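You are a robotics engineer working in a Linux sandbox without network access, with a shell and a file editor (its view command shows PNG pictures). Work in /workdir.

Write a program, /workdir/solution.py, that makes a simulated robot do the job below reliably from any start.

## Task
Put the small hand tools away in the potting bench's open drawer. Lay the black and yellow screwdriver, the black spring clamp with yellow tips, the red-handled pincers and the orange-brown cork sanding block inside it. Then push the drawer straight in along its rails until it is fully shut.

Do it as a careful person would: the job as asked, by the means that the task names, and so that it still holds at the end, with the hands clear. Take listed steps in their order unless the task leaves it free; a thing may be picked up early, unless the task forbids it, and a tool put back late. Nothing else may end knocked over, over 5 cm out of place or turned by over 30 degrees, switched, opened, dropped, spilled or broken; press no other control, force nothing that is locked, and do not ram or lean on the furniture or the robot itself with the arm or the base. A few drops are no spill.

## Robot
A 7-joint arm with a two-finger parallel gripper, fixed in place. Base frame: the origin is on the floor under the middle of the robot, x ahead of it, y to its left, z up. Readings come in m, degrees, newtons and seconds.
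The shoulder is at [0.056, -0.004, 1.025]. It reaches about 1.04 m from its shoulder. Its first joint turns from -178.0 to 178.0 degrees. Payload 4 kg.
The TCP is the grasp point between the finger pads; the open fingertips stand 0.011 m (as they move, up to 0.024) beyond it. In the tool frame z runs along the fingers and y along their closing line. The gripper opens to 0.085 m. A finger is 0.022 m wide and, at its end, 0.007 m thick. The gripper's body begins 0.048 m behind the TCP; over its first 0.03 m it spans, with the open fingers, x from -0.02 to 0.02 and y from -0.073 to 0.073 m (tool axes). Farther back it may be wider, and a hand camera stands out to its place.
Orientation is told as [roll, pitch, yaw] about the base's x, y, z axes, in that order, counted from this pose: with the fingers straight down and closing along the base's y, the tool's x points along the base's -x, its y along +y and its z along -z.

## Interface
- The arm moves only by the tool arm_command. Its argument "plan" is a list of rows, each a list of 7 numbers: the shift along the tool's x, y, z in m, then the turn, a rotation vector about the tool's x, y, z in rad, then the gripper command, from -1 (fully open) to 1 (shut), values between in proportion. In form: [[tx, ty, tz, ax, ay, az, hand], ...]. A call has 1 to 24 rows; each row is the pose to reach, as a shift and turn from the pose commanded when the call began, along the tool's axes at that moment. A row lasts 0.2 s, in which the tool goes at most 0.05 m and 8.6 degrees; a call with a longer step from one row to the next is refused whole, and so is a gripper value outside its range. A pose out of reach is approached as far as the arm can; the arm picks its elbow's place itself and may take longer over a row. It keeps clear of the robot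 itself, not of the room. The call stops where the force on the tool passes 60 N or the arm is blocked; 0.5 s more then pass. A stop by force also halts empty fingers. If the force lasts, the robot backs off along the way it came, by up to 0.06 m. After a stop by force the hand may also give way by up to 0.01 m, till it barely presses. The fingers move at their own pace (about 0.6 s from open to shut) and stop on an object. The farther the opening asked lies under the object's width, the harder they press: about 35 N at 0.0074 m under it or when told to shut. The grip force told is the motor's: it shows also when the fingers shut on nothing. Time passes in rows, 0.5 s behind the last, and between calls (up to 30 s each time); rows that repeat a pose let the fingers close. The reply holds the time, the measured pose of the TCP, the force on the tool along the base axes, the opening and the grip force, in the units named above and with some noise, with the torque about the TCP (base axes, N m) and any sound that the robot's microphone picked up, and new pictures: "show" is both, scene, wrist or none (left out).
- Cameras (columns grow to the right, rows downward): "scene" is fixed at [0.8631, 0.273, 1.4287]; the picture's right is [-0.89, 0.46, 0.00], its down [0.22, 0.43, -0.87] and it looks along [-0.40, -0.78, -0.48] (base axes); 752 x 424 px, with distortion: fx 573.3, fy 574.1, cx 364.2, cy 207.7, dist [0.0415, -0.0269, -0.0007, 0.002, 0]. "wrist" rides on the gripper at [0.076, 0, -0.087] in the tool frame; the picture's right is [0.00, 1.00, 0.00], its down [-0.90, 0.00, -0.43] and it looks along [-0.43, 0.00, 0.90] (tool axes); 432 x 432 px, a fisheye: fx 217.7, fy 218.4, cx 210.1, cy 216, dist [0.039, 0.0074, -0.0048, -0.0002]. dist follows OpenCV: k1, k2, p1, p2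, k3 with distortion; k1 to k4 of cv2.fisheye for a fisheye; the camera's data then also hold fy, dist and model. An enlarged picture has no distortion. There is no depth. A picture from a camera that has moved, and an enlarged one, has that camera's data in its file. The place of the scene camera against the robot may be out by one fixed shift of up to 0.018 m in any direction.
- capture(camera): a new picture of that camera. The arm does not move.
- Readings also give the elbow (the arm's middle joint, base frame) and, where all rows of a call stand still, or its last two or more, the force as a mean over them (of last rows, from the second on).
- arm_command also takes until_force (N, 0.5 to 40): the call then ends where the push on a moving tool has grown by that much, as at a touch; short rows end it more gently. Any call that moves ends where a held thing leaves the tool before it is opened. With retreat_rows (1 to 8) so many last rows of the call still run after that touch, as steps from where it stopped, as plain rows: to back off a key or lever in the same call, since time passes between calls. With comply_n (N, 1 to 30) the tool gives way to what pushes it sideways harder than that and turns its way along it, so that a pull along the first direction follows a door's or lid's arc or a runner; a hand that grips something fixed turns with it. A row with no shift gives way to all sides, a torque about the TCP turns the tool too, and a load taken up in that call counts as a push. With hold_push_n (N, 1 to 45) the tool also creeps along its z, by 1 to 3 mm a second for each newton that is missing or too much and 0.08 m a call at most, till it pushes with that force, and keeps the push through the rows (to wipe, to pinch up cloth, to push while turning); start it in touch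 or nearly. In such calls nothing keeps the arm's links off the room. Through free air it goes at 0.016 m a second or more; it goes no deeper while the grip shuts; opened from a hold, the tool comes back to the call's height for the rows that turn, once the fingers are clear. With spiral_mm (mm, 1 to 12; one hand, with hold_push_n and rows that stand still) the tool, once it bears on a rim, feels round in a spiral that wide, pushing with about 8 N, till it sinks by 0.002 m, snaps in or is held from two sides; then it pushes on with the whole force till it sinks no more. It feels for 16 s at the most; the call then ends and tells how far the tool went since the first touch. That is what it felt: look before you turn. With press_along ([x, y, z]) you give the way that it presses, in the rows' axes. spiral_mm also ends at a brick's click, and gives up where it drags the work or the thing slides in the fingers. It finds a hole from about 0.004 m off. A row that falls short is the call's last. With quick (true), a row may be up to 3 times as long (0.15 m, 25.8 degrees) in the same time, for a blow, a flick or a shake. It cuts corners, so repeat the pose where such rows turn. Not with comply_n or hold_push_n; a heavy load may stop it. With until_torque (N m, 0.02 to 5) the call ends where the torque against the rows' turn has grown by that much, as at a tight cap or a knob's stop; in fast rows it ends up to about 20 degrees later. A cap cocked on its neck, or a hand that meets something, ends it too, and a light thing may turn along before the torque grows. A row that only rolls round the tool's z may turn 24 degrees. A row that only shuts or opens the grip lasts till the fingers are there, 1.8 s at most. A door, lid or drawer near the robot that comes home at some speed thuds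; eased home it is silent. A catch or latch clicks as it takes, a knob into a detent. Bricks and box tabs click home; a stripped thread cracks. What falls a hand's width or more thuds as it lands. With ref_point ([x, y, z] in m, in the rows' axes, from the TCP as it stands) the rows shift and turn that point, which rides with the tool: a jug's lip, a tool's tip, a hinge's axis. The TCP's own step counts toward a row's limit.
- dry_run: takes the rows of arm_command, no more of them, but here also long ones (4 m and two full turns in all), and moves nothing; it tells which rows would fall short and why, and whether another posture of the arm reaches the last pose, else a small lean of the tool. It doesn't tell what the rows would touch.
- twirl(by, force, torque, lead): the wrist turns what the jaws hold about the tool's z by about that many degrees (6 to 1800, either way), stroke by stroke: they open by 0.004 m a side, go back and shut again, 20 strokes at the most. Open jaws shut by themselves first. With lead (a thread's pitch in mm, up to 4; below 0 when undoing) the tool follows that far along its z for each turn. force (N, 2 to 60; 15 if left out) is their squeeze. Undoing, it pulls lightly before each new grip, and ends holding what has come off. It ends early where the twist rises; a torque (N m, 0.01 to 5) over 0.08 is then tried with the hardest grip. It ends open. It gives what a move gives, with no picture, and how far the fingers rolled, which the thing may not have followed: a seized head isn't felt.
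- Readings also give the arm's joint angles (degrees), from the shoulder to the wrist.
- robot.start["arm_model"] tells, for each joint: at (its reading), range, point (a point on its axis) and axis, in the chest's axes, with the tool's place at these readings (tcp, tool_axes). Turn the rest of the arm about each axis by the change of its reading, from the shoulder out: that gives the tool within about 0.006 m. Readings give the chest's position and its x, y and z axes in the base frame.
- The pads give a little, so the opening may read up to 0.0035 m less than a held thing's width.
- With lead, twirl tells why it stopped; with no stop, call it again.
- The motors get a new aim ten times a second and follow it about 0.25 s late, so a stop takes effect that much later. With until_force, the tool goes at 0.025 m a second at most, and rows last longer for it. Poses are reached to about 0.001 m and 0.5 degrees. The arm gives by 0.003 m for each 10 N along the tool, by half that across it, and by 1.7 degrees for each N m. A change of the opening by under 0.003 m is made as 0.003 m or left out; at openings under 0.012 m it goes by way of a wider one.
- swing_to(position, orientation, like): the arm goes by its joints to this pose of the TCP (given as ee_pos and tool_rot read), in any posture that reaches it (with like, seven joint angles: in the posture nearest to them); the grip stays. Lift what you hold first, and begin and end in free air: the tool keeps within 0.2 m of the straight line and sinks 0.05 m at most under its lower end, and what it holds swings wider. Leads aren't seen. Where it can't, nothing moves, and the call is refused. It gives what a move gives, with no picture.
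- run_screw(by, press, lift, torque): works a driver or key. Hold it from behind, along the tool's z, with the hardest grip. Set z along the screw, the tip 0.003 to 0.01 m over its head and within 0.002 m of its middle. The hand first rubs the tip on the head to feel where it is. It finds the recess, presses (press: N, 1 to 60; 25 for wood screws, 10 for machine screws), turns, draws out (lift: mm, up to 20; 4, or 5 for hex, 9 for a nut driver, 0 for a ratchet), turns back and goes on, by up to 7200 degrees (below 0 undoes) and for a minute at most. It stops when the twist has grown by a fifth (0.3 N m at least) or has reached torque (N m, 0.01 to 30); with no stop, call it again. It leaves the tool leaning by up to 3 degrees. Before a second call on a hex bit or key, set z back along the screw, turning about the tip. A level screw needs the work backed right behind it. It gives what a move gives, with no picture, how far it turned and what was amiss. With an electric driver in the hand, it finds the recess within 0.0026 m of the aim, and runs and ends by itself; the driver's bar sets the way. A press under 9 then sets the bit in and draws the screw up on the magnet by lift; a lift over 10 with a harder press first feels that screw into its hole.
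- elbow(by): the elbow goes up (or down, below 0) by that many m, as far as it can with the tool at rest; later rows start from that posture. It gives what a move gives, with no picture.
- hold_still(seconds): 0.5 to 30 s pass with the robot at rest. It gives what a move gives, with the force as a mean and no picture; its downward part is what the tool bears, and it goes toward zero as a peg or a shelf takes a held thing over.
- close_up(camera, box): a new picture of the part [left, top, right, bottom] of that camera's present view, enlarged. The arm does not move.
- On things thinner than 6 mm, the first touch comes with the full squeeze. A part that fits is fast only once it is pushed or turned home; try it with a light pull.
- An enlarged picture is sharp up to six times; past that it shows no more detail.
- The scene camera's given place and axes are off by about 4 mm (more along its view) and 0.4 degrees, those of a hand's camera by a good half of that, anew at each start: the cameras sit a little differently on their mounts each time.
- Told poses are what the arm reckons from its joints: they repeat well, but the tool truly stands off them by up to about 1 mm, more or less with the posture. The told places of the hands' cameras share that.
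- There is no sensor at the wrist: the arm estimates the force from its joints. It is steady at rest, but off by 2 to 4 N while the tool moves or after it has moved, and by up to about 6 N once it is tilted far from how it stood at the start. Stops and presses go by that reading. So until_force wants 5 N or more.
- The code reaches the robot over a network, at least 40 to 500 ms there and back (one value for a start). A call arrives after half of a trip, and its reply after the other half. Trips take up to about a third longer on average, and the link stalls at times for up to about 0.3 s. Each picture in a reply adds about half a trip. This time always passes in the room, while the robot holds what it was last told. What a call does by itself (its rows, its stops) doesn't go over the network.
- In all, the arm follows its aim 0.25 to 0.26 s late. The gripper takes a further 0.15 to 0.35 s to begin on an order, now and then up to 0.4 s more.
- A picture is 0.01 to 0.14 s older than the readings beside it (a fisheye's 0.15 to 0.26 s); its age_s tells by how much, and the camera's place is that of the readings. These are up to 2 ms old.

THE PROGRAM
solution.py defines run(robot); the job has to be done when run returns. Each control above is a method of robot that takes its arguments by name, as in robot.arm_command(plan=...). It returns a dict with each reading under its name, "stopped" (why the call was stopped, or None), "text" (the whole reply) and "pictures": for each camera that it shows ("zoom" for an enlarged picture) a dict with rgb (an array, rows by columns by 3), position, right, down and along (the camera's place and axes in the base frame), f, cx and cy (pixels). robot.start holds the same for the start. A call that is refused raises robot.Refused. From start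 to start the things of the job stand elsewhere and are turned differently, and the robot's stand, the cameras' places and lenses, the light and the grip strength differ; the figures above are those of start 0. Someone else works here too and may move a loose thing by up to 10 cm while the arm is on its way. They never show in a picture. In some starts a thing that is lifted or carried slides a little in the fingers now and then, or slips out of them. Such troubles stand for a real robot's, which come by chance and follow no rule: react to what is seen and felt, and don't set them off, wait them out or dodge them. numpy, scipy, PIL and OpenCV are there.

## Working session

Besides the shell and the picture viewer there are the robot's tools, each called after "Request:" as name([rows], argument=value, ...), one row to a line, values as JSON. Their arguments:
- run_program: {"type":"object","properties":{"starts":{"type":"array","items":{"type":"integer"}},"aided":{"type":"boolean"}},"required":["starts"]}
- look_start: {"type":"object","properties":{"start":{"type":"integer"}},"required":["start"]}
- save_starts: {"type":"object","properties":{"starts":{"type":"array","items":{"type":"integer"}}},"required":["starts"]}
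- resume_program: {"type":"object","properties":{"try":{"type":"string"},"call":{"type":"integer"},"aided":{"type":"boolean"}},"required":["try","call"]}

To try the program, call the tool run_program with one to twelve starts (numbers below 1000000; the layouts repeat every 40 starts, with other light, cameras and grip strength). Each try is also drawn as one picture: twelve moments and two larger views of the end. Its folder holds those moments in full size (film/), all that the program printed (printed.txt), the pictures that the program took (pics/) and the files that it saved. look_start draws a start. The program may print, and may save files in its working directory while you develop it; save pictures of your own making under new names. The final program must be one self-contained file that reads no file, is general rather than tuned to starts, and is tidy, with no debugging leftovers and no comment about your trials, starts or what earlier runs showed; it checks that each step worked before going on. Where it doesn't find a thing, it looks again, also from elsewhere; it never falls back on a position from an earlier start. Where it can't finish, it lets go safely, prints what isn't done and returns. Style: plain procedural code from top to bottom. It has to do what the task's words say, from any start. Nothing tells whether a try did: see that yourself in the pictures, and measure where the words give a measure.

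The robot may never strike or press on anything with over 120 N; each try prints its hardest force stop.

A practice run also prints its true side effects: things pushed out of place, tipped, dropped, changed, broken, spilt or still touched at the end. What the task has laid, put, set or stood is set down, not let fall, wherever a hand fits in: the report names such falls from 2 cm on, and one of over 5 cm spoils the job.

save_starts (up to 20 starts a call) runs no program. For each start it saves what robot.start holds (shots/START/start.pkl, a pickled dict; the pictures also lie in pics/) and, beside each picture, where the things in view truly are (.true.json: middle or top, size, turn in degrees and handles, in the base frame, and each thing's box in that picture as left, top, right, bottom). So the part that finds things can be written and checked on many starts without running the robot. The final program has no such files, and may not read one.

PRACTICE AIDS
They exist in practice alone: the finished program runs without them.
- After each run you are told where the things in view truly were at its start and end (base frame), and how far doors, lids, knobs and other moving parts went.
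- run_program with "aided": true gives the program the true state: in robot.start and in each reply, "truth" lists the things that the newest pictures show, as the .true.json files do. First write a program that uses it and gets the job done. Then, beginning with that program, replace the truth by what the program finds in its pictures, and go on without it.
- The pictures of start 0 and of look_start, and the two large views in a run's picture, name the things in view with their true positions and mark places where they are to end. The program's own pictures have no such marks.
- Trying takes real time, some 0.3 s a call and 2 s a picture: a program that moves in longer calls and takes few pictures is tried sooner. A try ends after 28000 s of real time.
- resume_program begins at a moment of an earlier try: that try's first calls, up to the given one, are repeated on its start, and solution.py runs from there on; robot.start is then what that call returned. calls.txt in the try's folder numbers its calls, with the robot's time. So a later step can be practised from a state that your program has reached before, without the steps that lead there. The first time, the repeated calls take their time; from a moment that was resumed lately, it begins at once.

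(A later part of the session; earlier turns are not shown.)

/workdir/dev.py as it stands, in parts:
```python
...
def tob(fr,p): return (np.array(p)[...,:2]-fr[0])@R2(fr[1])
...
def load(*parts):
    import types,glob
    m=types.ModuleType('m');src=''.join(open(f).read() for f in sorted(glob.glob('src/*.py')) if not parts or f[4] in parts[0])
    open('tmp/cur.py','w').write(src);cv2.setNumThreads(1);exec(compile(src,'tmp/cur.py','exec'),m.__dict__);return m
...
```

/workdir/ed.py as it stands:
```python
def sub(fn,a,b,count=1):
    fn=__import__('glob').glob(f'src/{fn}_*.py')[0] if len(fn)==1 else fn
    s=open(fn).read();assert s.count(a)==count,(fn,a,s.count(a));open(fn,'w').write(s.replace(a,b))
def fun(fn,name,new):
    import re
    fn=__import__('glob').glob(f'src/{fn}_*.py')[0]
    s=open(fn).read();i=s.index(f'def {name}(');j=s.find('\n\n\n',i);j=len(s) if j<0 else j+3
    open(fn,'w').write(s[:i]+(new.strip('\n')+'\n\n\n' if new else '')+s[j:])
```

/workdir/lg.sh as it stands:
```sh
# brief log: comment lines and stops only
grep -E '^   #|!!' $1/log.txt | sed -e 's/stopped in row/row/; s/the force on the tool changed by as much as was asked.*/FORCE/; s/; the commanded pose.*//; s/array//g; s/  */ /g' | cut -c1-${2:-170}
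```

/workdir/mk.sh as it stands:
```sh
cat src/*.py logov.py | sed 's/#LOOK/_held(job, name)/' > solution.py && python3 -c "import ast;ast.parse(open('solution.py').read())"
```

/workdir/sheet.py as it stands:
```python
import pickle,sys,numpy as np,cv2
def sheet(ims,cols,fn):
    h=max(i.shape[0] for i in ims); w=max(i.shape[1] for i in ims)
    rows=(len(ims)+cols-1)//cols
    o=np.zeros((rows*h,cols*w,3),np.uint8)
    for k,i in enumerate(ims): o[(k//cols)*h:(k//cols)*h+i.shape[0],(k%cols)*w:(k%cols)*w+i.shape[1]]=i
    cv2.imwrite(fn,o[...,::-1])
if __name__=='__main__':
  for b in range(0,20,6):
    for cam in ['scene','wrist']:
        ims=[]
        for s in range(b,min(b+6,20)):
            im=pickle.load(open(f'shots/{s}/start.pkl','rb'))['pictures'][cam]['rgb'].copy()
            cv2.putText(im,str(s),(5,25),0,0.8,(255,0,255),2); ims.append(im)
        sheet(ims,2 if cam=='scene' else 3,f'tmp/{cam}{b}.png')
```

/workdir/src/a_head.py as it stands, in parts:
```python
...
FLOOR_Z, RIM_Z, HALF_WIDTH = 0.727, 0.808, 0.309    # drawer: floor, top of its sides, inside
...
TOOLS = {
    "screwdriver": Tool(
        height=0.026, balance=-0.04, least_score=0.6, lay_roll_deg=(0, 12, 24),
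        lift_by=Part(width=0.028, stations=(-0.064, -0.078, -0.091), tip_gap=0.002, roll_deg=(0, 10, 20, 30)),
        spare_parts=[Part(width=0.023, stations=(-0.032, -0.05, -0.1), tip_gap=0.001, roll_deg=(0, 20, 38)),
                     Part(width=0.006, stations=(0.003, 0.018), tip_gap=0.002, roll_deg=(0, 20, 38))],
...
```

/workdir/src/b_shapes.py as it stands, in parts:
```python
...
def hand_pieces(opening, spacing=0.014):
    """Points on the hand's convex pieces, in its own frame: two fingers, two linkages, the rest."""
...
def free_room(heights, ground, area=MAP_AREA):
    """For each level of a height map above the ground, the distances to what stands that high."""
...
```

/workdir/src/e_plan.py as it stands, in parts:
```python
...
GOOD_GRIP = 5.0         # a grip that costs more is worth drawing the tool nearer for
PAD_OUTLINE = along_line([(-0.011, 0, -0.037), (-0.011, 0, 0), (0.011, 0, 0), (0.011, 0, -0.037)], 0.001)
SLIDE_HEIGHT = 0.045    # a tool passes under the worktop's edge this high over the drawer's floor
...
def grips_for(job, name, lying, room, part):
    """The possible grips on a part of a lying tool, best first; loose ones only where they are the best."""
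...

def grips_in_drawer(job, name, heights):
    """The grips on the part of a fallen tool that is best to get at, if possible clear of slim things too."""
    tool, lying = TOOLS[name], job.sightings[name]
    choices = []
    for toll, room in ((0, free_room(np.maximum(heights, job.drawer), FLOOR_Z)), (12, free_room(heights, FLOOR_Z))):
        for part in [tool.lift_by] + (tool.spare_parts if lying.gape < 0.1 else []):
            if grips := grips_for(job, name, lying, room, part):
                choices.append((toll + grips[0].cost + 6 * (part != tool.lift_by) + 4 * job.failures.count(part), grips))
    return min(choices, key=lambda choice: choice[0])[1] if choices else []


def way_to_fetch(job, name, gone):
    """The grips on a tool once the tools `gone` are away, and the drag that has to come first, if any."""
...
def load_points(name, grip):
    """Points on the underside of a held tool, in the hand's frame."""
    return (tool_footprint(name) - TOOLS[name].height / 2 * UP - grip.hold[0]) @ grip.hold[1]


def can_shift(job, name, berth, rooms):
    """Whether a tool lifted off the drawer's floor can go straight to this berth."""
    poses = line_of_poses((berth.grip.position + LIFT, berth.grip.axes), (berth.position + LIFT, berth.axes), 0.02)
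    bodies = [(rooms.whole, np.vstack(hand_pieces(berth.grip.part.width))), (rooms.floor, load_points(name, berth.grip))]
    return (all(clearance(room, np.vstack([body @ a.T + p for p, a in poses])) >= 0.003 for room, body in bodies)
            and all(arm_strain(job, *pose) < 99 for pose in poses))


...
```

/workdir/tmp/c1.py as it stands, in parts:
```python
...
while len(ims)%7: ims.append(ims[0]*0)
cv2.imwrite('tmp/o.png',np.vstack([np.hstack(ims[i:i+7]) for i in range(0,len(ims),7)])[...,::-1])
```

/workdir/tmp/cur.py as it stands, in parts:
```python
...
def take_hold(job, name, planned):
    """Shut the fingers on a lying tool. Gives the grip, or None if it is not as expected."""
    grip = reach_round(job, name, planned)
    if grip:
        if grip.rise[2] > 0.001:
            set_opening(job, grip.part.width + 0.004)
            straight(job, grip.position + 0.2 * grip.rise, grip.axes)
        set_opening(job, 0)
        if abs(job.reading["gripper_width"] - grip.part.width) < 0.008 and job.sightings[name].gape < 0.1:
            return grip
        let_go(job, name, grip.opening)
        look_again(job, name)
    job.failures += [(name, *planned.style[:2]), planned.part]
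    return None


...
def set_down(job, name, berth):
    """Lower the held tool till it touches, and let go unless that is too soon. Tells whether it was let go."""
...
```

```bash
cd /workdir && cat > rec.sh <<'E'
for r in "$@"; do echo "== $r"; sh lg.sh $r 260 | grep -E 'DROP|examine|False|shift_over |put_back |left the tool|LOST|!!|choose_berth|lay_down .*True' | grep -v -E 'push_on|set_down.*row (1[3-9]|2.): FORCE|lay_down .* False' | sed -E 's/ \[[-0-9 ]*\] !!/ !!/; s/choose_berth/cb/; s/ slide [0-9.]*//; s/\(\[[-0-9., ]*\]\)\)$//; s/\.[0-9]{3},/,/g; s/[(),]//g; s/\. / /g; s/<[^ ]*( [a-z][^ ]*)* \[/ [/; s/spring |sanding |g0.727 //g; s/  */ /g; s/^ # //' | cut -c1-130; done
E
sh rec.sh runs/025_start85 runs/025_start93 runs/025_start105
```

```text
== runs/025_start85
cb screwdriver [ 6 -159 -170.] 'cost 3.7 grip 2.4 w28' [ 0 13 -78 10 22 ] 
DROP screwdriver [ 0.075 -0.14 0.832]
follow_tools LOST
examine [scre [ 4.1 -164 -176.5] D 0.72/0.00 err[0.2 1.5 0.7]] lift 0.000 tilt 0
cb screwdriver [ 3 -159 -170.] 'cost 8.1 grip 8.0 w28' [ 0 13 -64 20 12 ] 
shift_over screwdriver True
cb clamp [-129 -30 90.] 'cost 11.7 grip 2.4 w56' [ 0 40 15 4 22 ] 
DROP clamp [-0.077 -0.01 0.962]
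follow_tools LOST
examine [spri [-56.1 -59.2 -39.2] D 0.56/0.00 err[-1.7 41.8 0 ]] lift 0.000 tilt 0
cb clamp [ -39 -36 -120.] 'cost 8.7 grip 2.7 w62' [180 30 -15 -4 22 ] 
shift_over clamp True
cb pincers [ 87 -39 40.] 'cost 2.7 grip 0.4 w45' [ 0 20 -10 0 22 ] 
DROP pincers [ 0.095 -0.077 0.949]
113 368.4 travel [ 95.6 -77.3 948.8] F [-0.5 0.0 0.9] w 0.0512 0.0 !! heard: thud
follow_tools LOST
examine [pinc [ 81.2 -85.1 41.8] D 0.77/0.00 err[ 0.6 -0.2 3 ] Z0.742 tilt31 gape0.05] lift 0.010 tilt 29
cb pincers [ 93 -42 30.] 'cost 2.5 grip 1.6 w13' [180 -13 -30 12 22 ] 
shift_over pincers True
cb block [-150 -51 90.] 'cost 3.9 grip 1.8 w62' [ 0 20 -42 0 22 ] 
DROP block [-0.134 -0.041 0.99 ]
161 501.6 travel [-133.5 -40.6 991.4] F [-1.0 -0.1 0.7] w 0.068 0.1 !! heard: thud
follow_tools LOST
examine [sand [-108.4 -30.8 -34.7] D 0.78/0.00 err[-1.1 0.3 0.5] Z0.756 tilt166] lift 0.010 tilt 17
cb block [-150 -42 -90.] 'cost 8.9 grip 6.3 w62' [180 30 18 0 22 ] 
shift_over block True
== runs/025_start93
cb screwdriver [ 96 -75 50.] 'cost 1.2 grip 0.0 w28' [ 0 6 -64 0 22.] 
DROP screwdriver [0.011 0.004 0.958]
20 82.4 travel [ 10.8 5 957.8] F [0.5 0.1 -1.0] w 0.0348 0.1 !! heard: thud
follow_tools LOST
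examine [scre [ 113.5 -129.4 -37.6] D 0.76/0.00 err[-4.3 1.7 1.3]] lift 0.000 tilt 0
cb screwdriver [ 96 -75 50.] 'cost 1.1 grip 0.4 w28' [ 0 6 -64 0 22.] 
shift_over screwdriver True
cb clamp [ 21 -21 -90.] 'cost 2.2 grip 0.4 w56' [180 20 15 0 22 ] 
DROP clamp [ 0.04 -0.05 0.952]
follow_tools LOST
examine [spri [ 1 -110.8 72 ] D 0.57/0.00 err[ 1.2 39.6 -3.1]] lift 0.013 tilt 46
cb clamp [-102 0 -160.] 'cost 5.2 grip 0.8 w14' [ 0 13 20 -16 22 ] 
shift_over clamp True
cb pincers [ -51 -60 -170.] 'cost 11.3 grip 0.4 w45' [ 0 20 -10 0 22 ] 
DROP pincers [0.059 0.016 0.951]
116 372.2 travel [ 57.8 16.2 952.9] F [2.0 1.5 -1.6] w 0.0499 0.1 !! heard: thud
follow_tools LOST
examine [pinc [ 32.4 -117.4 -135.5] D 0.65/0.00 err[ 3.4 18.3 -8.6] Z0.760 tilt162 gape0.39] lift 0.032 tilt 23
cb pincers [ -81 -63 -160.] 'cost 15.5 grip 1.9 w45' [ 0 13 -10 0 22 ] 
144 453.9 travel [ 13.3 -94.9 1018.4] F [1.0 1.1 -3.3] w 0.0853 0.1 !! out of reach approached as far as the arm can: row 2 row 2:
follow_tools LOST
pick_up pincers False
examine [pinc [ 48.4 -112.9 -130.2] D 0.68/0.00 err[ 2 5.6 -1.3] Z0.744 tilt132] lift 0.013 tilt 48
cb pincers [-105 -66 -170.] 'cost 14.4 grip 7.6 w13' [180 6 -30 -18 22 ] 
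168 527.4 straight [ 59.8 -100.7 833.9] F [0.4 -0.3 -1.3] w 0.0 15.0 !! row 5: the held thing left the tool
pick_up pincers False
examine [pinc [ 45.1 -109.9 -130.3] D 0.72/0.00 err[ 3.6 11.8 -6.4] Z0.742 tilt149 gape0.14] lift 0.014 tilt 28
cb block [240 15 90.] 'cost 8.4 grip 2.0 w62' [ 0 40 -27 0 22 ] 
DROP block [ 0.171 -0.029 0.955]
188 584.8 travel [171 -29.4 955.6] F [0.0 -0.8 -1.2] w 0.0681 0.1 !! heard: thud
follow_tools LOST
examine [pinc [ 44.6 -109.1 -129.6] D 0.72/0.00 err[ 3.1 11 -4.7] Z0.742 tilt149 gape0.12] lift 0.013 tilt 27
cb pincers [ -69 -75 -180.] 'cost 8.3 grip 0.6 w45' [ 0 6 -10 0 22.] 
pick_up pincers False
examine [pinc [ 45.6 -109.2 -129.9] D 0.70/0.00 err[ 1.5 6.1 -1 ] Z0.744 tilt134] lift 0.015 tilt 46
cb pincers [ -51 -60 -170.] 'cost 11.7 grip 7.0 w13' [ 0 6 -30 -12 22 ] 
230 712.7 straight [ 53.8 -97.5 821.9] F [1.0 1.3 -3.2] w 0.0 16.2 !! row 5: the held thing left the tool
pick_up pincers False
examine [sand [172.2 45.4 68.9] D 0.82/0.00 err[-5.9 -2 -1.2]] lift 0.000 tilt 0
examine [pinc [ 48.3 -101.9 -123.4] D 0.74/0.00 err[ 1.7 6.6 -1.5] Z0.743 tilt143] lift 0.011 tilt 36
cb pincers [ -27 -54 -160.] 'cost 17.2 grip 12.3 w13' [ 0 6 -45 -25 22 ] 
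255 791.9 straight [ 72.8 -81.5 812.8] F [0.6 2.4 -4.1] w 0.0 16.4 !! row 4: the held thing left the tool
pick_up pincers False
examine [sand [171.1 43.9 69.3] D 0.82/0.00 err[-4.1 -2.4 -0.8]] lift 0.000 tilt 0
examine [pinc [ 48.8 -101.1 -121.5] D 0.74/0.00 err[ 1.8 6.4 -1.6] Z0.742 tilt145] lift 0.011 tilt 32
cb pincers [ -24 -57 -160.] 'cost 11.7 grip 5.9 w13' [180 30 -30 12 22 ] 
282 867.2 straight [ 17.3 -74.3 816.2] F [0.8 -0.2 -1.9] w 0.0 16.2 !! row 6: the held thing left the tool
shift_over pincers False
follow_tools LOST
examine [sand [195.1 39.3 81.8] D 0.81/0.00 err[-3.6 -0.6 -3.3]] lift 0.000 tilt 0
cb block [48 18 90.] 'g0.743 cost 20.8 grip 12.5 w62' [ 0 40 -58 8 22 ] 
shift_over block True
examine [pinc [ 13.1 -75.7 -112.9] D 0.67/0.00 err[ 5.1 23 -14 ] gape0.46] lift 0.000 tilt 0
examine [pinc [ 13.5 -74.7 -112.9] D 0.68/0.00 err[ 4.1 23.2 -14 ] gape0.47] lift 0.000 tilt 0
examine [pinc [ 13.8 -75 -113 ] D 0.68/0.00 err[ 4.3 23.6 -14.1] gape0.47] lift 0.000 tilt 0
== runs/025_start105
cb screwdriver [ 6 -153 -170.] 'cost 3.4 grip 0.9 w28' [180 30 -64 0 22 ] 
DROP screwdriver [0.011 0.021 0.963]
follow_tools LOST
examine [scre [ -70.8 -104 -1.8] D 0.66/0.00 err[-3.7 0.2 0.4]] lift 0.000 tilt 0
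cb clamp [ -3 -21 -130.] 'cost 2.0 grip 0.4 w56' [180 20 15 0 22 ] 
DROP clamp [-0.022 -0.118 0.911]
47 169.3 straight [ -22.3 -118.2 911.7] F [-1.0 -0.1 1.2] w 0.0624 0.0 !! heard: thud
follow_tools LOST
examine [scre [ -69.9 -102.8 -0.8] D 0.63/0.00 err[-2.8 1.4 1.3]] lift 0.000 tilt 0
examine [spri [ -7.3 -81.2 -125.9] D 0.42/0.00 err[ 0.3 -1 1.3] Z0.764 tilt18] lift 0.020 tilt 19
cb clamp [-21 -12 -80.] 'cost 5.1 grip 3.8 w56' [180 30 15 4 22 ] 
shift_over clamp True
examine [scre [ -70.2 -103.9 -0.9] D 0.65/0.00 err[-3.1 0.3 1.2]] lift 0.000 tilt 0
cb pincers [ 66 -96 -120.] 'cost 13.0 grip 1.3 w45' [180 0 -10 0 22 ] 
DROP pincers [ 0.146 -0.006 0.953]
104 338.3 travel [146.1 -5.5 951.5] F [-0.4 -0.1 -0.3] w 0.0 20.3 !! row 1: the held thing left the tool
follow_tools LOST
examine [scre [ -69.8 -103.8 -0.5] D 0.64/0.00 err[-2.6 0.5 1.6]] lift 0.000 tilt 0
examine [pinc [ 41.5 -50.3 15.7] D 0.78/0.00 err[ 1.9 10 -0.1] Z0.750 tilt172] lift 0.015 tilt 10
cb pincers [108 -27 40.] 'cost 18.0 grip 3.6 w45' [ 0 40 -10 0 22 ] 
shift_over pincers True
examine [scre [ -70.4 -102.8 0.3] D 0.64/0.00 err[-3.2 0.5 0.5]] lift 0.000 tilt 0
cb block [-171 -33 40.] 'cost 9.4 grip 3.3 w62' [ 0 6 -12 10 22 ] 
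follow_tools LOST
pick_up block False
examine [scre [ -70 -102.5 0.2] D 0.64/0.00 err[-2.8 0.8 0.3]] lift 0.000 tilt 0
cb block [-120 -24 90.] 'cost 3.7 grip 1.3 w62' [ 0 30 -27 0 22 ] 
DROP block [-0.12 -0.08 0.867]
178 551.2 straight [-118.7 -79.4 866.5] F [-0.2 -0.7 -0.8] w 0.0678 0.1 !! heard: thud
follow_tools LOST
examine [scre [ -69.1 -104.1 -0.3] D 0.60/0.00 err[-1.9 1.3 -0.1]] lift 0.000 tilt 0
examine [sand [-133.7 -19.1 69.6] D 0.77/0.00 err[1.6 1.5 0.8]] lift 0.000 tilt 0
cb block [-117 -27 90.] 'cost 10.9 grip 5.9 w62' [180 -6 -27 5 22 ] 
207 634.9 straight [-136.4 -37.6 809.2] F [0.7 -0.4 -2.3] w 0.0518 0.1 !! row 5: the held thing left the tool
pick_up block False
examine [scre [ -68.9 -103.4 0.2] D 0.61/0.00 err[-1.7 1.9 0.4]] lift 0.000 tilt 0
examine [sand [-137.1 -26.3 63.3] D 0.78/0.00 err[-1.2 1.9 0.5]] lift 0.000 tilt 0
cb block [-132 -27 90.] 'cost 9.9 grip 4.1 w62' [180 -13 -12 5 22 ] 
shift_over block True
examine [scre [ -69.7 -104.4 0.3] D 0.61/0.00 err[-2.5 0.9 0.4]] lift 0.000 tilt 0
examine [scre [ -69.8 -104.6 0.2] D 0.61/0.00 err[-2.6 0.7 0.4]] lift 0.000 tilt 0
examine [scre [ -71.1 -105.7 -0.3] D 0.61/0.00 err[-4 -0.4 -0.1]] lift 0.000 tilt 0
```

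```bash
cd /workdir && grep -B7 -A6 -E 'shift_over (pincers|sanding block) True' runs/025_start85/log.txt | grep -v look_from | sed -e 's/  */ /g' | cut -c1-150; for r in runs/024*; do echo $r $(grep DROP $r/log.txt | sed -E 's/.*DROP (....).*\[.* (0\.[0-9]*) *\]/\1 \2/'); done
```

```text
 # pick_up pincers True
 # held pincers [-16. -10. 22.] tilt 31
140 444.5 straight<shift_over:pincers<deliver:pincers [ 66.2 -41.8 810.8] F [-0.7, 0.8, -2.7] w 0.014 38.3 [-58 46 -30 96 52 37 71]
 # held pincers [-15. -10. 23.] tilt 2
142 449.5 straight<set_down:pincers<shift_over:pincers [ 64.9 -41.6 756.2] F [-0.5, -0.1, 4.6] w 0.014 39.0 [-54 51 -24 97 58 31 65]
143 451.6 set_opening<let_go:pincers<set_down:pincers [ 64.9 -41.6 756.3] F [-0.8, 0.3, 2.5] w 0.0211 0.0 [-54 51 -24 97 58 31 65]
144 452.7 straight<let_go:pincers<set_down:pincers [ 67.1 -44.6 767.7] F [-0.2, -0.1, 0.4] w 0.0211 0.1 [-55 49 -25 98 57 32 66]
 # shift_over pincers True
145 454.8 straight<rise_clear<stow:pincers [ 67.5 -45.4 970.5] F [0.2, -0.1, -0.6] w 0.0211 0.0 [-64 35 -42 85 38 58 86]
 # follow_tools [pinc [ 87.7 -40. 35. ] D 0.81/1.00 err[-1. 2. 0.2]]
150 474.6 travel<stow_tools<do_job [ 50. -150. 1140.4] F [-0.2, 0.5, 0.2] w 0.0853 0.1 [-62 8 -26 85 6 68 -6]
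151 476.6 swing_to<stow_tools<do_job [ 49.2 -150. 1140. ] F [-0.3, -1.0, 0.1] w 0.0853 0.0 [-47 7 -8 85 2 68 -4]
--
 # pick_up sanding block True
 # held sanding block [ 7. 0. 49.] tilt 125
185 578.3 straight<shift_over:sanding block<deliver:sanding block [-150.6 -77.4 808.7] F [-1.0, -1.7, 3.5] w 0.0631 35.8 [ 3 43 24 106 0 7 -34]
 # held sanding block [10. -1. 49.] tilt 145
187 583.6 straight<set_down:sanding block<shift_over:sanding block [-151.2 -76.6 757.4] F [-0.6, -0.7, 2.3] w 0.062 31.9 [ 2 50 23 107 -1 0 -34] !! st
188 584.9 set_opening<let_go:sanding block<set_down:sanding block [-150.5 -77.4 756.2] F [-0.9, 0.1, 1.1] w 0.0687 0.0 [ 2 50 22 107 -1 0 -34]
189 587.1 straight<let_go:sanding block<set_down:sanding block [-149.6 -76.4 786.2] F [0.1, -0.5, 0.0] w 0.0687 0.0 [ 2 46 23 106 0 4 -33]
 # shift_over sanding block True
190 589.2 straight<rise_clear<stow:sanding block [-147.9 -74.3 969. ] F [-0.7, -0.5, 0.3] w 0.0687 0.0 [ 4 27 26 96 3 32 -30]
 # follow_tools [sand [-150.4 -39.7 -89.3] D 0.78/1.00 err[-5.7 -1.1 0.9]]
195 607.2 travel<shut_drawer<do_job [ 0.6 -308.7 959.4] F [-0.4, -0.2, 0.5] w 0.0204 0.0 [ -6 4 24 121 0 50 -16]
196 614.7 straight<shut_drawer<do_job [ 1. -309.9 789.7] F [0.5, 0.2, 2.7] w 0.0204 0.0 [-19 28 12 135 -17 13 1]
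runs/024_start102 scre 0.888 spri 0.953 pinc 0.947 sand 0.853
runs/024_start104 scre 0.876 spri 0.954 pinc 0.956 sand 0.96
runs/024_start105 scre 0.963 spri 0.907 pinc 0.853 # DROP sanding block [-0.156 -0.095 1.007]
runs/024_start82 scre 0.887 spri 0.959 pinc 0.952 sand 0.956
runs/024_start85 scre 0.965 spri 0.992 pinc 0.842 sand 0.955
runs/024_start88 scre 0.96 spri 0.856 pinc 0.853 sand 0.96
runs/024_start93 scre 0.882 spri 0.955 pinc 0.887 sand 0.955
runs/024_start96 scre 0.963 spri 0.96 pinc 0.987 sand 0.958
```

```bash
cd /workdir && cat > tmp/pen.py <<'E'
from dev import *
import glob,sys
for f in sorted(glob.glob('runs/02[1235]*/log.pkl')):
    L=pickle.load(open(f,'rb'));F=L[-1]['frame'];fr=(F[:2],F[2]);last={}
    for e in L:
        for k in ('pencil','folding rule','masking tape'):
            if k in e['fresh']:
                t=e['truth'][k];p=np.r_[tob(fr,t['centre'])*1000,t['yaw']]
                if k in last and (np.abs(p-last[k])>[6,6,5]).any(): print(f[5:-8],e['n'],k,(p-last[k]).round(),[w for w in e['who'] if ':' in w][:1])
                last[k]=p
E
python3 - < tmp/pen.py; grep -E '^14[2-5] ' runs/025_start93/log.txt | cut -c1-420
```

```text
022_start16 35 folding rule [ -9. -33. -13.] ['stow:screwdriver']
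022_start16 142 folding rule [-3. -8. -1.] ['stow:sanding block']
023_start42 68 masking tape [ -1. -14.   3.] ['stow:pincers']
025_start104 188 pencil [-12. -21. -21.] ['stow:sanding block']
025_start105 27 pencil [ -3. 157.  52.] ['stow:screwdriver']
025_start85 71 pencil [-46. 101.   9.] ['stow:spring clamp']
025_start85 71 folding rule [-0. -7. -1.] ['stow:spring clamp']
025_start85 119 folding rule [-18.  -1.  -1.] ['stow:pincers']
025_start93 288 pencil [-8.  4.  2.] ['stow:pincers']
025_start93 288 folding rule [-30.   8.   3.] ['stow:pincers']
142 450.0 straight<let_go:pincers<take_hold:pincers [  11.3 -123.1  797.3] F [2.4, 0.8, -3.2] w 0.0853 0.2 [ 26  74 -64  68  44  96  93]
143 451.9 straight<rise_clear<look_again:pincers [  12.2 -122.7  970.7] F [0.3, 1.5, -1.8] w 0.0853 0.1 [ 28  59 -65  58  33 112  96]
144 453.9 travel<look_again:pincers<take_hold:pincers [  13.3  -94.9 1018.4] F [1.0, 1.1, -3.3] w 0.0853 0.1 [ 43  51 -21  43   8 118 118] !! out of reach, approached as far as the arm can: row 2 (row 2: joint 6 at its end (1 is at the shoulder); short by 0.006 m and 0.0 degrees)
```

```bash
cd /workdir && cat > tmp/e7.py <<'E'
from ed import *
fun('e','grips_in_drawer','''def grips_in_drawer(job, name, heights):
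    """The grips on the part of a fallen tool that is best to get at, if possible clear of slim things too."""
    tool, lying = TOOLS[name], job.sightings[name]
    choices = []
    for toll, obstacles in ((0, np.maximum(heights, job.drawer)), (12, heights)):
        room = free_room(obstacles, FLOOR_Z)
        for part in [tool.lift_by] + (tool.spare_parts if lying.gape < MAX_GAPE else [tool.drag_by]):
            if grips := grips_for(job, name, lying, room, part):
                cost = toll + grips[0].cost + 6 * (part != tool.lift_by) + 4 * job.failures.count(part)
                choices.append((cost, grips))
    return min(choices, key=lambda choice: choice[0])[1] if choices else []
''')
sub('e','''PAD_OUTLINE =''','''MAX_GAPE = 0.1          # pincers that stand wider open are squeezed shut before they are gripped
PAD_OUTLINE =''')
sub('g','''job.sightings[name].gape < 0.1''','''job.sightings[name].gape < MAX_GAPE''')
sub('e','''    bodies = [(rooms.whole, np.vstack(hand_pieces(berth.grip.part.width))), (rooms.floor, load_points(name, berth.grip))]
''','''    hand = np.vstack(hand_pieces(berth.grip.part.width))
    bodies = [(rooms.whole, hand), (rooms.floor, load_points(name, berth.grip))]
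''')
E
python3 - < tmp/e7.py; awk 'length>120{print FILENAME":"FNR": "length}' src/*.py; sh mk.sh
```

```text
(no output)
```

Request:
run_program(starts=[42,60,14,16,49,51,52,46], aided=true)

```text
start 42: the program ran to its end; ended at 492 s after 153 calls; force stops 0; side effects: none; picture: runs/026_start42/film.png
truly, at the start (base frame, m): cross-head screwdriver middle [0.593, 0.552, 0.893], turned 4.0 degrees; left potting bench drawer inside top [0.412, 0.453, 0.727], turned -45.0 degrees; spring clamp middle [0.628, 0.418, 0.892], turned 51.0 degrees; pincers middle [0.692, 0.284, 0.887], turned -146.0 degrees; sanding block middle [0.489, 0.786, 0.895], turned -146.0 degrees; left potting bench drawer middle [0.344, 0.385, 0.759], slid to 0.3 (shut 0.0, open 0.385); vice screw bar middle [0.168, 0.621, 0.926], turned to 0.0 degrees (shut 0.0, open 200.0); vice jaw middle [0.221, 0.674, 0.95], slid to 0.0 (shut 0.0, open 0.08)
truly, at the end (base frame, m): left potting bench drawer middle [0.556, 0.597, 0.759], slid to 0.0 (shut 0.0, open 0.385); vice screw bar middle [0.168, 0.621, 0.926], turned to 0.0 degrees (shut 0.0, open 200.0); vice jaw middle [0.221, 0.674, 0.95], slid to 0.0 (shut 0.0, open 0.08)
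truly, parts that move: left potting bench drawer slides from 0 (shut) to 385 (open) mm: 300 at the start, -0 to 300 on the way, 0 at the end; vice screw bar turns from 0 (shut) to 200 (open) degrees: 0 at the start, 0 to 0 on the way, 0 at the end; vice jaw slides from 0 (shut) to 80 (open) mm: 0 at the start, 0 to 0 on the way, 0 at the end; pincers handle turns from 0 (shut) to 35 (open) degrees: 0 at the start, 0 to 0.1 on the way, 0 at the end; right potting bench drawer slides from 0 (shut) to 385 (open) mm: 0 at the start, 0 to 0 on the way, 0 at the end
The screwdriver slipped out of the fingers.
The spring clamp slipped out of the fingers.
The pincers slipped out of the fingers.
The pincers slipped out of the fingers.
The four tools are in the drawer and it is shut.

start 60: the program ran to its end; ended at 432 s after 122 calls; force stops 0; side effects: none; picture: runs/026_start60/film.png
truly, at the start (base frame, m): cross-head screwdriver middle [0.566, 0.454, 0.893], turned 33.0 degrees; left potting bench drawer inside top [0.483, 0.382, 0.727], turned -45.0 degrees; spring clamp middle [0.677, 0.338, 0.892], turned 92.0 degrees; pincers middle [0.8, 0.197, 0.887], turned -113.0 degrees; sanding block middle [0.465, 0.501, 0.895], turned 32.0 degrees; left potting bench drawer middle [0.414, 0.314, 0.759], slid to 0.3 (shut 0.0, open 0.385); vice screw bar middle [0.239, 0.55, 0.926], turned to 0.0 degrees (shut 0.0, open 200.0); vice jaw middle [0.292, 0.603, 0.95], slid to 0.0 (shut 0.0, open 0.08); folding rule middle [0.308, 0.377, 0.744], turned -45.0 degrees
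truly, at the end (base frame, m): left potting bench drawer middle [0.627, 0.526, 0.759], slid to 0.0 (shut 0.0, open 0.385); vice screw bar middle [0.239, 0.55, 0.926], turned to 0.0 degrees (shut 0.0, open 200.0); vice jaw middle [0.292, 0.603, 0.95], slid to 0.0 (shut 0.0, open 0.08)
truly, parts that move: left potting bench drawer slides from 0 (shut) to 385 (open) mm: 300 at the start, -0 to 300 on the way, 0 at the end; vice screw bar turns from 0 (shut) to 200 (open) degrees: 0 at the start, 0 to 0 on the way, 0 at the end; vice jaw slides from 0 (shut) to 80 (open) mm: 0 at the start, 0 to 0 on the way, 0 at the end; pincers handle turns from 0 (shut) to 35 (open) degrees: 0 at the start, 0 to 0 on the way, -0 at the end; right potting bench drawer slides from 0 (shut) to 385 (open) mm: 0 at the start, 0 to 0 on the way, 0 at the end
The four tools are in the drawer and it is shut.

start 14: the program ran to its end; ended at 398 s after 134 calls; force stops 0; side effects: none; picture: runs/026_start14/film.png
truly, at the start (base frame, m): cross-head screwdriver middle [0.601, -0.53, 0.893], turned -45.0 degrees; left potting bench drawer inside top [0.489, -0.447, 0.727], turned -135.0 degrees; spring clamp middle [0.538, -0.588, 0.892], turned 135.0 degrees; pincers middle [0.258, -0.8, 0.887], turned 49.0 degrees; sanding block middle [0.743, -0.461, 0.895], turned 28.0 degrees; left potting bench drawer middle [0.42, -0.379, 0.759], slid to 0.3 (shut 0.0, open 0.385); vice screw bar middle [0.656, -0.203, 0.926], turned to 0.0 degrees (shut 0.0, open 200.0); vice jaw middle [0.709, -0.256, 0.95], slid to 0.0 (shut 0.0, open 0.08); folding rule middle [0.483, -0.272, 0.744], turned -135.0 degrees
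truly, at the end (base frame, m): left potting bench drawer middle [0.632, -0.591, 0.759], slid to 0.0 (shut 0.0, open 0.385); vice screw bar middle [0.656, -0.203, 0.926], turned to 0.0 degrees (shut 0.0, open 200.0); vice jaw middle [0.709, -0.256, 0.95], slid to 0.0 (shut 0.0, open 0.08)
truly, parts that move: left potting bench drawer slides from 0 (shut) to 385 (open) mm: 300 at the start, -0 to 300 on the way, 0 at the end; vice screw bar turns from 0 (shut) to 200 (open) degrees: 0 at the start, 0 to 0 on the way, 0 at the end; vice jaw slides from 0 (shut) to 80 (open) mm: 0 at the start, 0 to 0 on the way, 0 at the end; pincers handle turns from 0 (shut) to 35 (open) degrees: 0 at the start, 0 to 0 on the way, -0 at the end; right potting bench drawer slides from 0 (shut) to 385 (open) mm: 0 at the start, 0 to 0 on the way, 0 at the end
The sanding block slipped out of the fingers.
The sanding block slipped out of the fingers.
The four tools are in the drawer and it is shut.

start 16: the program ran to its end; ended at 400 s after 116 calls; force stops 0; side effects: none; picture: runs/026_start16/film.png
truly, at the start (base frame, m): cross-head screwdriver middle [0.817, 0.116, 0.893], turned 176.0 degrees; left potting bench drawer inside top [0.662, 0.079, 0.727], turned -90.0 degrees; spring clamp middle [0.778, 0.0, 0.892], turned -107.0 degrees; pincers middle [0.757, -0.28, 0.887], turned 25.0 degrees; sanding block middle [0.731, 0.218, 0.895], turned -94.0 degrees; left potting bench drawer middle [0.565, 0.079, 0.759], slid to 0.3 (shut 0.0, open 0.385); masking tape middle [0.554, -0.091, 0.739], turned -90.0 degrees; pincers handle middle [0.758, -0.297, 0.887], turned to 0.0 degrees (shut 0.0, open 35.0)
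truly, at the end (base frame, m): left potting bench drawer middle [0.865, 0.079, 0.759], slid to 0.0 (shut 0.0, open 0.385); vice screw bar middle [0.608, 0.37, 0.926], turned to 0.0 degrees (shut 0.0, open 200.0); vice jaw middle [0.683, 0.37, 0.95], slid to 0.0 (shut 0.0, open 0.08)
truly, parts that move: left potting bench drawer slides from 0 (shut) to 385 (open) mm: 300 at the start, -0 to 300 on the way, 0 at the end; pincers handle turns from 0 (shut) to 35 (open) degrees: 0 at the start, 0 to 0 on the way, 0 at the end; vice screw bar turns from 0 (shut) to 200 (open) degrees: 0 at the start, 0 to 0 on the way, 0 at the end; vice jaw slides from 0 (shut) to 80 (open) mm: 0 at the start, 0 to 0 on the way, 0 at the end; right potting bench drawer slides from 0 (shut) to 385 (open) mm: 0 at the start, 0 to 0 on the way, 0 at the end
The screwdriver slipped out of the fingers.
The four tools are in the drawer and it is shut.

start 49: the program ran to its end; ended at 406 s after 119 calls; force stops 0; side effects: none; picture: runs/026_start49/film.png
truly, at the start (base frame, m): cross-head screwdriver middle [0.593, 0.473, 0.893], turned 48.0 degrees; left potting bench drawer inside top [0.412, 0.524, 0.727], turned -45.0 degrees; spring clamp middle [0.438, 0.636, 0.892], turned -26.0 degrees; pincers middle [0.565, 0.562, 0.887], turned -131.0 degrees; sanding block middle [0.501, 0.739, 0.895], turned -84.0 degrees; left potting bench drawer middle [0.344, 0.455, 0.759], slid to 0.3 (shut 0.0, open 0.385); masking tape middle [0.456, 0.327, 0.739], turned -45.0 degrees
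truly, at the end (base frame, m): left potting bench drawer middle [0.556, 0.667, 0.759], slid to 0.0 (shut 0.0, open 0.385); vice screw bar middle [0.168, 0.691, 0.926], turned to 0.0 degrees (shut 0.0, open 200.0); vice jaw middle [0.221, 0.744, 0.95], slid to 0.0 (shut 0.0, open 0.08)
truly, parts that move: left potting bench drawer slides from 0 (shut) to 385 (open) mm: 300 at the start, -0 to 300 on the way, 0 at the end; pincers handle turns from 0 (shut) to 35 (open) degrees: 0 at the start, 0 to 0.1 on the way, 0.1 at the end; vice screw bar turns from 0 (shut) to 200 (open) degrees: 0 at the start, 0 to 0 on the way, 0 at the end; vice jaw slides from 0 (shut) to 80 (open) mm: 0 at the start, 0 to 0 on the way, 0 at the end
The four tools are in the drawer and it is shut.

start 51: the program ran to its end; ended at 326 s after 101 calls; force stops 0; side effects: none; picture: runs/026_start51/film.png
truly, at the start (base frame, m): cross-head screwdriver middle [0.83, 0.235, 0.893], turned -35.0 degrees; left potting bench drawer inside top [0.624, 0.1, 0.727], turned -45.0 degrees; spring clamp middle [0.726, 0.104, 0.892], turned -169.0 degrees; pincers middle [0.84, -0.044, 0.887], turned -26.0 degrees; sanding block middle [0.588, 0.225, 0.895], turned 79.0 degrees; left potting bench drawer middle [0.556, 0.031, 0.759], slid to 0.3 (shut 0.0, open 0.385); vice jaw middle [0.433, 0.32, 0.95], slid to 0.0 (shut 0.0, open 0.08); vice screw bar middle [0.38, 0.267, 0.926], turned to 0.0 degrees (shut 0.0, open 200.0); pencil middle [0.513, 0.129, 0.731], turned -45.0 degrees; folding rule middle [0.449, 0.094, 0.744], turned -45.0 degrees
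truly, at the end (base frame, m): left potting bench drawer middle [0.768, 0.243, 0.759], slid to 0.0 (shut 0.0, open 0.385); vice screw bar middle [0.38, 0.267, 0.926], turned to 0.0 degrees (shut 0.0, open 200.0); vice jaw middle [0.433, 0.32, 0.95], slid to 0.0 (shut 0.0, open 0.08)
truly, parts that move: left potting bench drawer slides from 0 (shut) to 385 (open) mm: 300 at the start, -0 to 300 on the way, 0 at the end; vice jaw slides from 0 (shut) to 80 (open) mm: 0 at the start, 0 to 0 on the way, 0 at the end; vice screw bar turns from 0 (shut) to 200 (open) degrees: 0 at the start, 0 to 0 on the way, 0 at the end; pincers handle turns from 0 (shut) to 35 (open) degrees: 0 at the start, 0 to 0 on the way, -0 at the end
The four tools are in the drawer and it is shut.

start 52: the program ran to its end; ended at 363 s after 115 calls; force stops 0; side effects: none; picture: runs/026_start52/film.png
truly, at the start (base frame, m): cross-head screwdriver middle [0.822, 0.196, 0.893], turned -98.0 degrees; left potting bench drawer inside top [0.612, 0.079, 0.727], turned -90.0 degrees; spring clamp middle [0.782, -0.122, 0.892], turned 76.0 degrees; pincers middle [0.681, -0.219, 0.887], turned -65.0 degrees; sanding block middle [0.71, 0.194, 0.895], turned -129.0 degrees; left potting bench drawer middle [0.515, 0.079, 0.759], slid to 0.3 (shut 0.0, open 0.385); pincers handle middle [0.665, -0.221, 0.887], turned to 0.0 degrees (shut 0.0, open 35.0); masking tape middle [0.504, -0.091, 0.739], turned -90.0 degrees
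truly, at the end (base frame, m): left potting bench drawer middle [0.815, 0.079, 0.759], slid to 0.0 (shut 0.0, open 0.385); vice screw bar middle [0.558, 0.37, 0.926], turned to 0.0 degrees (shut 0.0, open 200.0); vice jaw middle [0.633, 0.37, 0.95], slid to 0.0 (shut 0.0, open 0.08)
truly, parts that move: left potting bench drawer slides from 0 (shut) to 385 (open) mm: 300 at the start, -0 to 300 on the way, 0 at the end; pincers handle turns from 0 (shut) to 35 (open) degrees: 0 at the start, 0 to 0 on the way, 0 at the end; vice screw bar turns from 0 (shut) to 200 (open) degrees: 0 at the start, 0 to 0 on the way, 0 at the end; vice jaw slides from 0 (shut) to 80 (open) mm: 0 at the start, 0 to 0 on the way, 0 at the end; right potting bench drawer slides from 0 (shut) to 385 (open) mm: 0 at the start, 0 to 0 on the way, 0 at the end
The four tools are in the drawer and it is shut.

start 46: the program ran to its end; ended at 390 s after 119 calls; force stops 0; side effects: none; picture: runs/026_start46/film.png
truly, at the start (base frame, m): cross-head screwdriver middle [0.574, 0.645, 0.893], turned -50.0 degrees; left potting bench drawer inside top [0.483, 0.382, 0.727], turned -45.0 degrees; spring clamp middle [0.591, 0.357, 0.892], turned -58.0 degrees; pincers middle [0.88, 0.076, 0.887], turned 140.0 degrees; sanding block middle [0.488, 0.583, 0.895], turned -158.0 degrees; left potting bench drawer middle [0.414, 0.314, 0.759], slid to 0.3 (shut 0.0, open 0.385)
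truly, at the end (base frame, m): left potting bench drawer middle [0.627, 0.526, 0.759], slid to 0.0 (shut 0.0, open 0.385); vice screw bar middle [0.239, 0.55, 0.926], turned to 0.0 degrees (shut 0.0, open 200.0); vice jaw middle [0.292, 0.603, 0.95], slid to 0.0 (shut 0.0, open 0.08)
truly, parts that move: left potting bench drawer slides from 0 (shut) to 385 (open) mm: 300 at the start, -0 to 300 on the way, 0 at the end; vice screw bar turns from 0 (shut) to 200 (open) degrees: 0 at the start, 0 to 0 on the way, 0 at the end; vice jaw slides from 0 (shut) to 80 (open) mm: 0 at the start, 0 to 0 on the way, 0 at the end; pincers handle turns from 0 (shut) to 35 (open) degrees: 0 at the start, 0 to 0.1 on the way, 0 at the end; right potting bench drawer slides from 0 (shut) to 385 (open) mm: 0 at the start, 0 to 0 on the way, 0 at the end
The four tools are in the drawer and it is shut.
```

```bash
cd /workdir && sh rec.sh runs/026* | grep -v -E '^lay_down|^cb.*cost [0-9]\.|LOST' | cut -c1-120
```

```text
== runs/026_start14
cb pincers [-132 -39 -160.] 'cost 11.6 grip 2.1 w45' [180 0 -10 -2 22 ] 
cb block [234 18 -90.] 'cost 12.3 grip 7.2 w62' [180 40 18 10 22 ] 
93 290.9 straight [-144.9 176.9 964.3] F [1.9 -0.1 1.0] w 0.0 24.8 !! row 5: the held thing left the tool
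pick_up block False
cb block [234 18 -90.] 'cost 13.2 grip 8.0 w62' [180 40 18 10 22 ] 
103 309.1 straight [-142.9 177.4 965.8] F [1.7 0.6 -1.0] w 0.0067 2.2 !! row 5: the held thing left the tool
pick_up block False
cb block [207 21 -90.] 'cost 12.0 grip 5.4 w62' [180 40 18 5 22 ] 
== runs/026_start16
17 77.5 straight [-35.7 202.6 963.5] F [-0.1 0.8 0.3] w 0.0 15.6 !! row 5: the held thing left the tool
pick_up screwdriver False
pick_up clamp False
== runs/026_start42
17 74.1 straight [ 26.6 156.2 964.6] F [0.9 -1.0 0.0] w 0.0 32.3 !! row 5: the held thing left the tool
pick_up screwdriver False
50 185.4 travel [154.1 80.4 957 ] F [0.9 -0.5 -0.1] w 0.0 31.3 !! row 6: the held thing left the tool
cb pincers [-114 -45 -160.] 'cost 11.3 grip 1.3 w45' [180 0 -10 0 22 ] 
89 311.0 straight [315.2 77.9 950.1] F [1.3 0.0 -1.1] w 0.0023 2.8 !! row 5: the held thing left the tool
pick_up pincers False
cb pincers [-114 -45 -160.] 'cost 11.2 grip 1.2 w45' [180 0 -10 0 22 ] 
100 334.8 straight [314.2 76.9 954.7] F [0.7 0.1 0.1] w 0.0053 2.5 !! row 5: the held thing left the tool
pick_up pincers False
cb pincers [-114 -45 -160.] 'cost 11.0 grip 1.0 w45' [180 0 -10 0 22 ] 
cb block [240 18 90.] 'cost 16.0 grip 3.1 w62' [ 0 40 -27 5 22 ] 
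== runs/026_start46
cb screwdriver [18 3 20.] 'cost 11.4 grip 8.6 w28' [ 0 0 -78 30 22 ] 
== runs/026_start49
pick_up screwdriver False
== runs/026_start51
cb pincers [ 0 -24 30.] 'cost 16.6 grip 0.9 w45' [ 0 30 -10 0 22 ] 
== runs/026_start52
cb pincers [ 54 -45 -160.] 'cost 10.8 grip 0.0 w45' [ 0 0 -10 0 22.] 
== runs/026_start60
cb clamp [ -72 -30 -130.] 'cost 10.2 grip 3.0 w56' [ 0 6 15 -8 22 ] 
cb block [-171 -24 -120.] 'cost 15.2 grip 0.4 w62' [ 0 0 3 0 22.] 
99 350.4 straight [-175.8 -36.5 777.5] F [0.9 -0.1 3.5] w 0.0619 43.9 !! row 11: FORCE
```

```bash
cd /workdir && cat > tmp/end.py <<'E'
from dev import *
import glob,os
runs=sorted(glob.glob(os.environ['R']));ims=[]
for r in runs:
    f=sorted(glob.glob(r+'/pics/*wrist.png'))[-2:]
    im=cv2.imread(f[-1])[70:320,20:420].copy();cv2.putText(im,r.split('start')[1],(3,18),0,0.6,(255,0,255),2);ims.append(im)
while len(ims)%3: ims.append(ims[0]*0)
cv2.imwrite('tmp/o.png',np.vstack([np.hstack(ims[i:i+3]) for i in range(0,len(ims),3)]))
E
ls runs/026_start42/pics | tail -4; R='runs/026*' python3 - < tmp/end.py
```

```text
172_wrist.json
172_wrist.png
174_wrist.json
174_wrist.png
```

View /workdir/tmp/o.png

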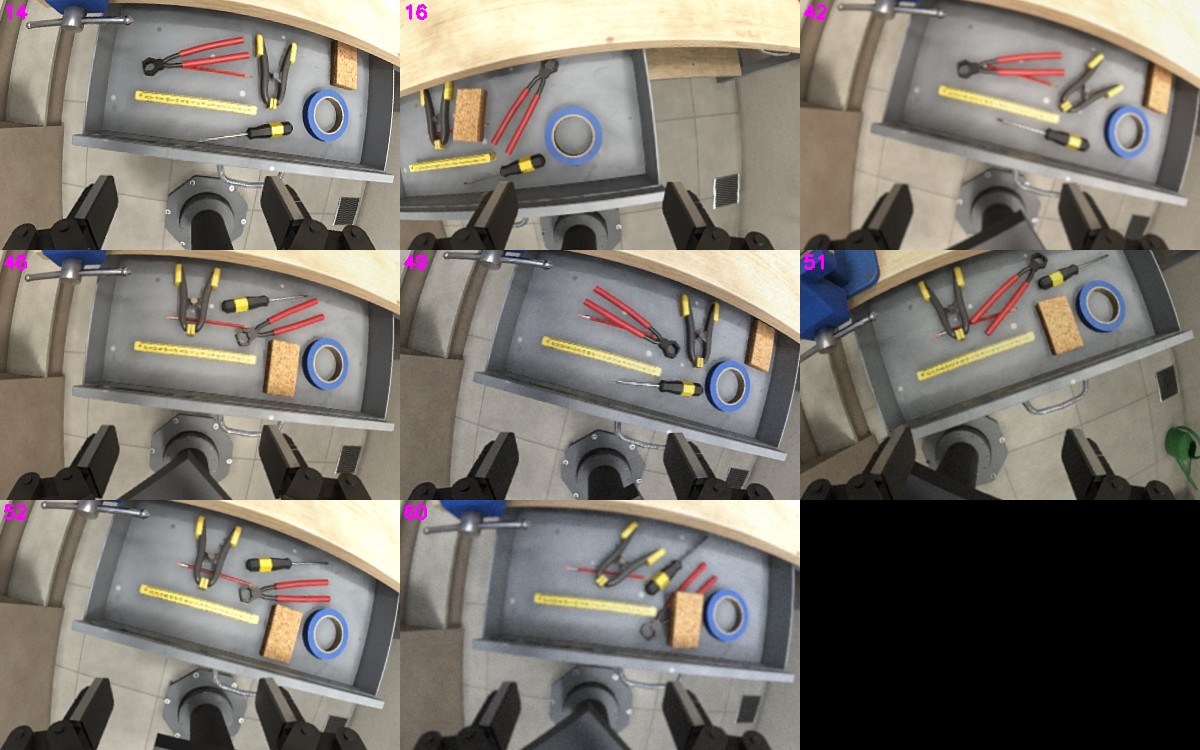

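```bash
cd /workdir && grep -E -A12 '^94 ' runs/026_start60/log.txt | sed -e 's/  */ /g; s/<[^[]*\[/ [/' | cut -c1-170; python3 - <<'E'
import glob,re,collections
R=[]
for f in sorted(glob.glob('runs/02*/log.txt')):
    if '/025' in f: continue
    cur=None
    for l in open(f):
        g=re.search(r'choose_berth (\w+).*?\', array\(\[([^\]]*)\]',l)
        if g: st=[round(float(x)) for x in g[2].split(',')];nm=g[1]
        if re.search(r'set_opening<take_hold:.*<pick_up',l) and float(re.search(r' w [\d.]+ ([\d.]+)',l)[1])>10:
            cur=[nm,st,float(re.search(r' w [\d.]+ ([\d.]+)',l)[1]),0];R.append(cur)
        if 'DROP' in l: cur=None
        if 'left the tool' in l and cur: cur[3]=1
print(len(R),sum(r[3] for r in R))
def tab(name,key):
    C=collections.defaultdict(list)
    for r in R: C[key(r)].append(r[3])
    print(name,' '.join(f'{k}:{sum(v)}/{len(v)}' for k,v in sorted(C.items())))
tab('force',lambda r:int(r[2]//5*5))
tab('pitch',lambda r:r[1][1])
tab('roll',lambda r:r[0][:2]+str(abs(r[1][3])))
tab('station',lambda r:r[0][:2]+str(r[1][2]))
E
```

```text
94 334.2 travel [-177. -118. 953.6] F [0.8, -1.0, 1.5] w 0.0619 43.4 [ 42 22 -17 101 -7 47 141]
 # held sanding block [-17. -1. 17.] tilt 19
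96 342.2 straight [-176.8 -118.3 800.2] F [0.3, -1.5, 0.4] w 0.0619 43.5 [ 44 38 -17 112 -5 22 144]
97 346.4 straight [-176.3 -37.1 800.7] F [-0.2, -1.7, 1.3] w 0.0619 44.1 [ 45 44 -14 95 -5 32 145]
 # held sanding block [-17. -0. 17.] tilt 19
99 350.4 straight [-175.8 -36.5 777.5] F [0.9, -0.1, 3.5] w 0.0619 43.9 [ 45 46 -14 97 -4 27 145] !! stopped in row 11: the force on the tool changed by as much as was as
100 352.4 straight [-176. -36.3 801.9] F [-0.4, 0.1, -1.1] w 0.0619 44.1 [ 44 44 -15 94 -4 33 145]
101 356.7 straight [-176.3 -118.4 802.8] F [1.4, -0.5, 0.5] w 0.0619 44.3 [ 43 38 -17 111 -5 23 144]
 # lay_down sanding block False
102 359.1 straight [-175.8 -116. 970.9] F [-0.2, -1.3, -0.9] w 0.0619 43.5 [ 40 22 -19 97 -7 52 141]
 # choose_berth sanding block (array([ 60., -129., 90.]), 'g0.743 slide 0.000 cost 3.5 grip 0.4 w62', array([ 0., 0., 3., 0., 22.]), array([ 8., -0.]))
103 365.1 travel [ 58.9 -112.5 951. ] F [-1.9, 0.4, 0.0] w 0.0619 44.0 [58 27 27 92 -5 62 14]
 # held sanding block [-17. 1. 22.] tilt 17
217 29
force 15:0/3 20:9/48 25:2/27 30:5/30 35:6/49 40:7/60
pitch -20:0/4 -13:0/3 -6:1/12 0:5/37 6:2/25 13:3/18 20:8/46 30:7/47 40:3/25
roll pi0:7/52 pi2:0/2 sa0:1/38 sa10:3/6 sa5:0/9 sc0:6/26 sc10:5/22 sc20:0/7 sc30:0/2 sp0:6/37 sp4:1/11 sp8:0/5
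station pi-10:7/54 sa-12:0/10 sa-27:1/22 sa-42:0/5 sa18:3/8 sa3:0/8 sc-64:7/33 sc-78:4/14 sc-91:0/10 sp15:7/53
```

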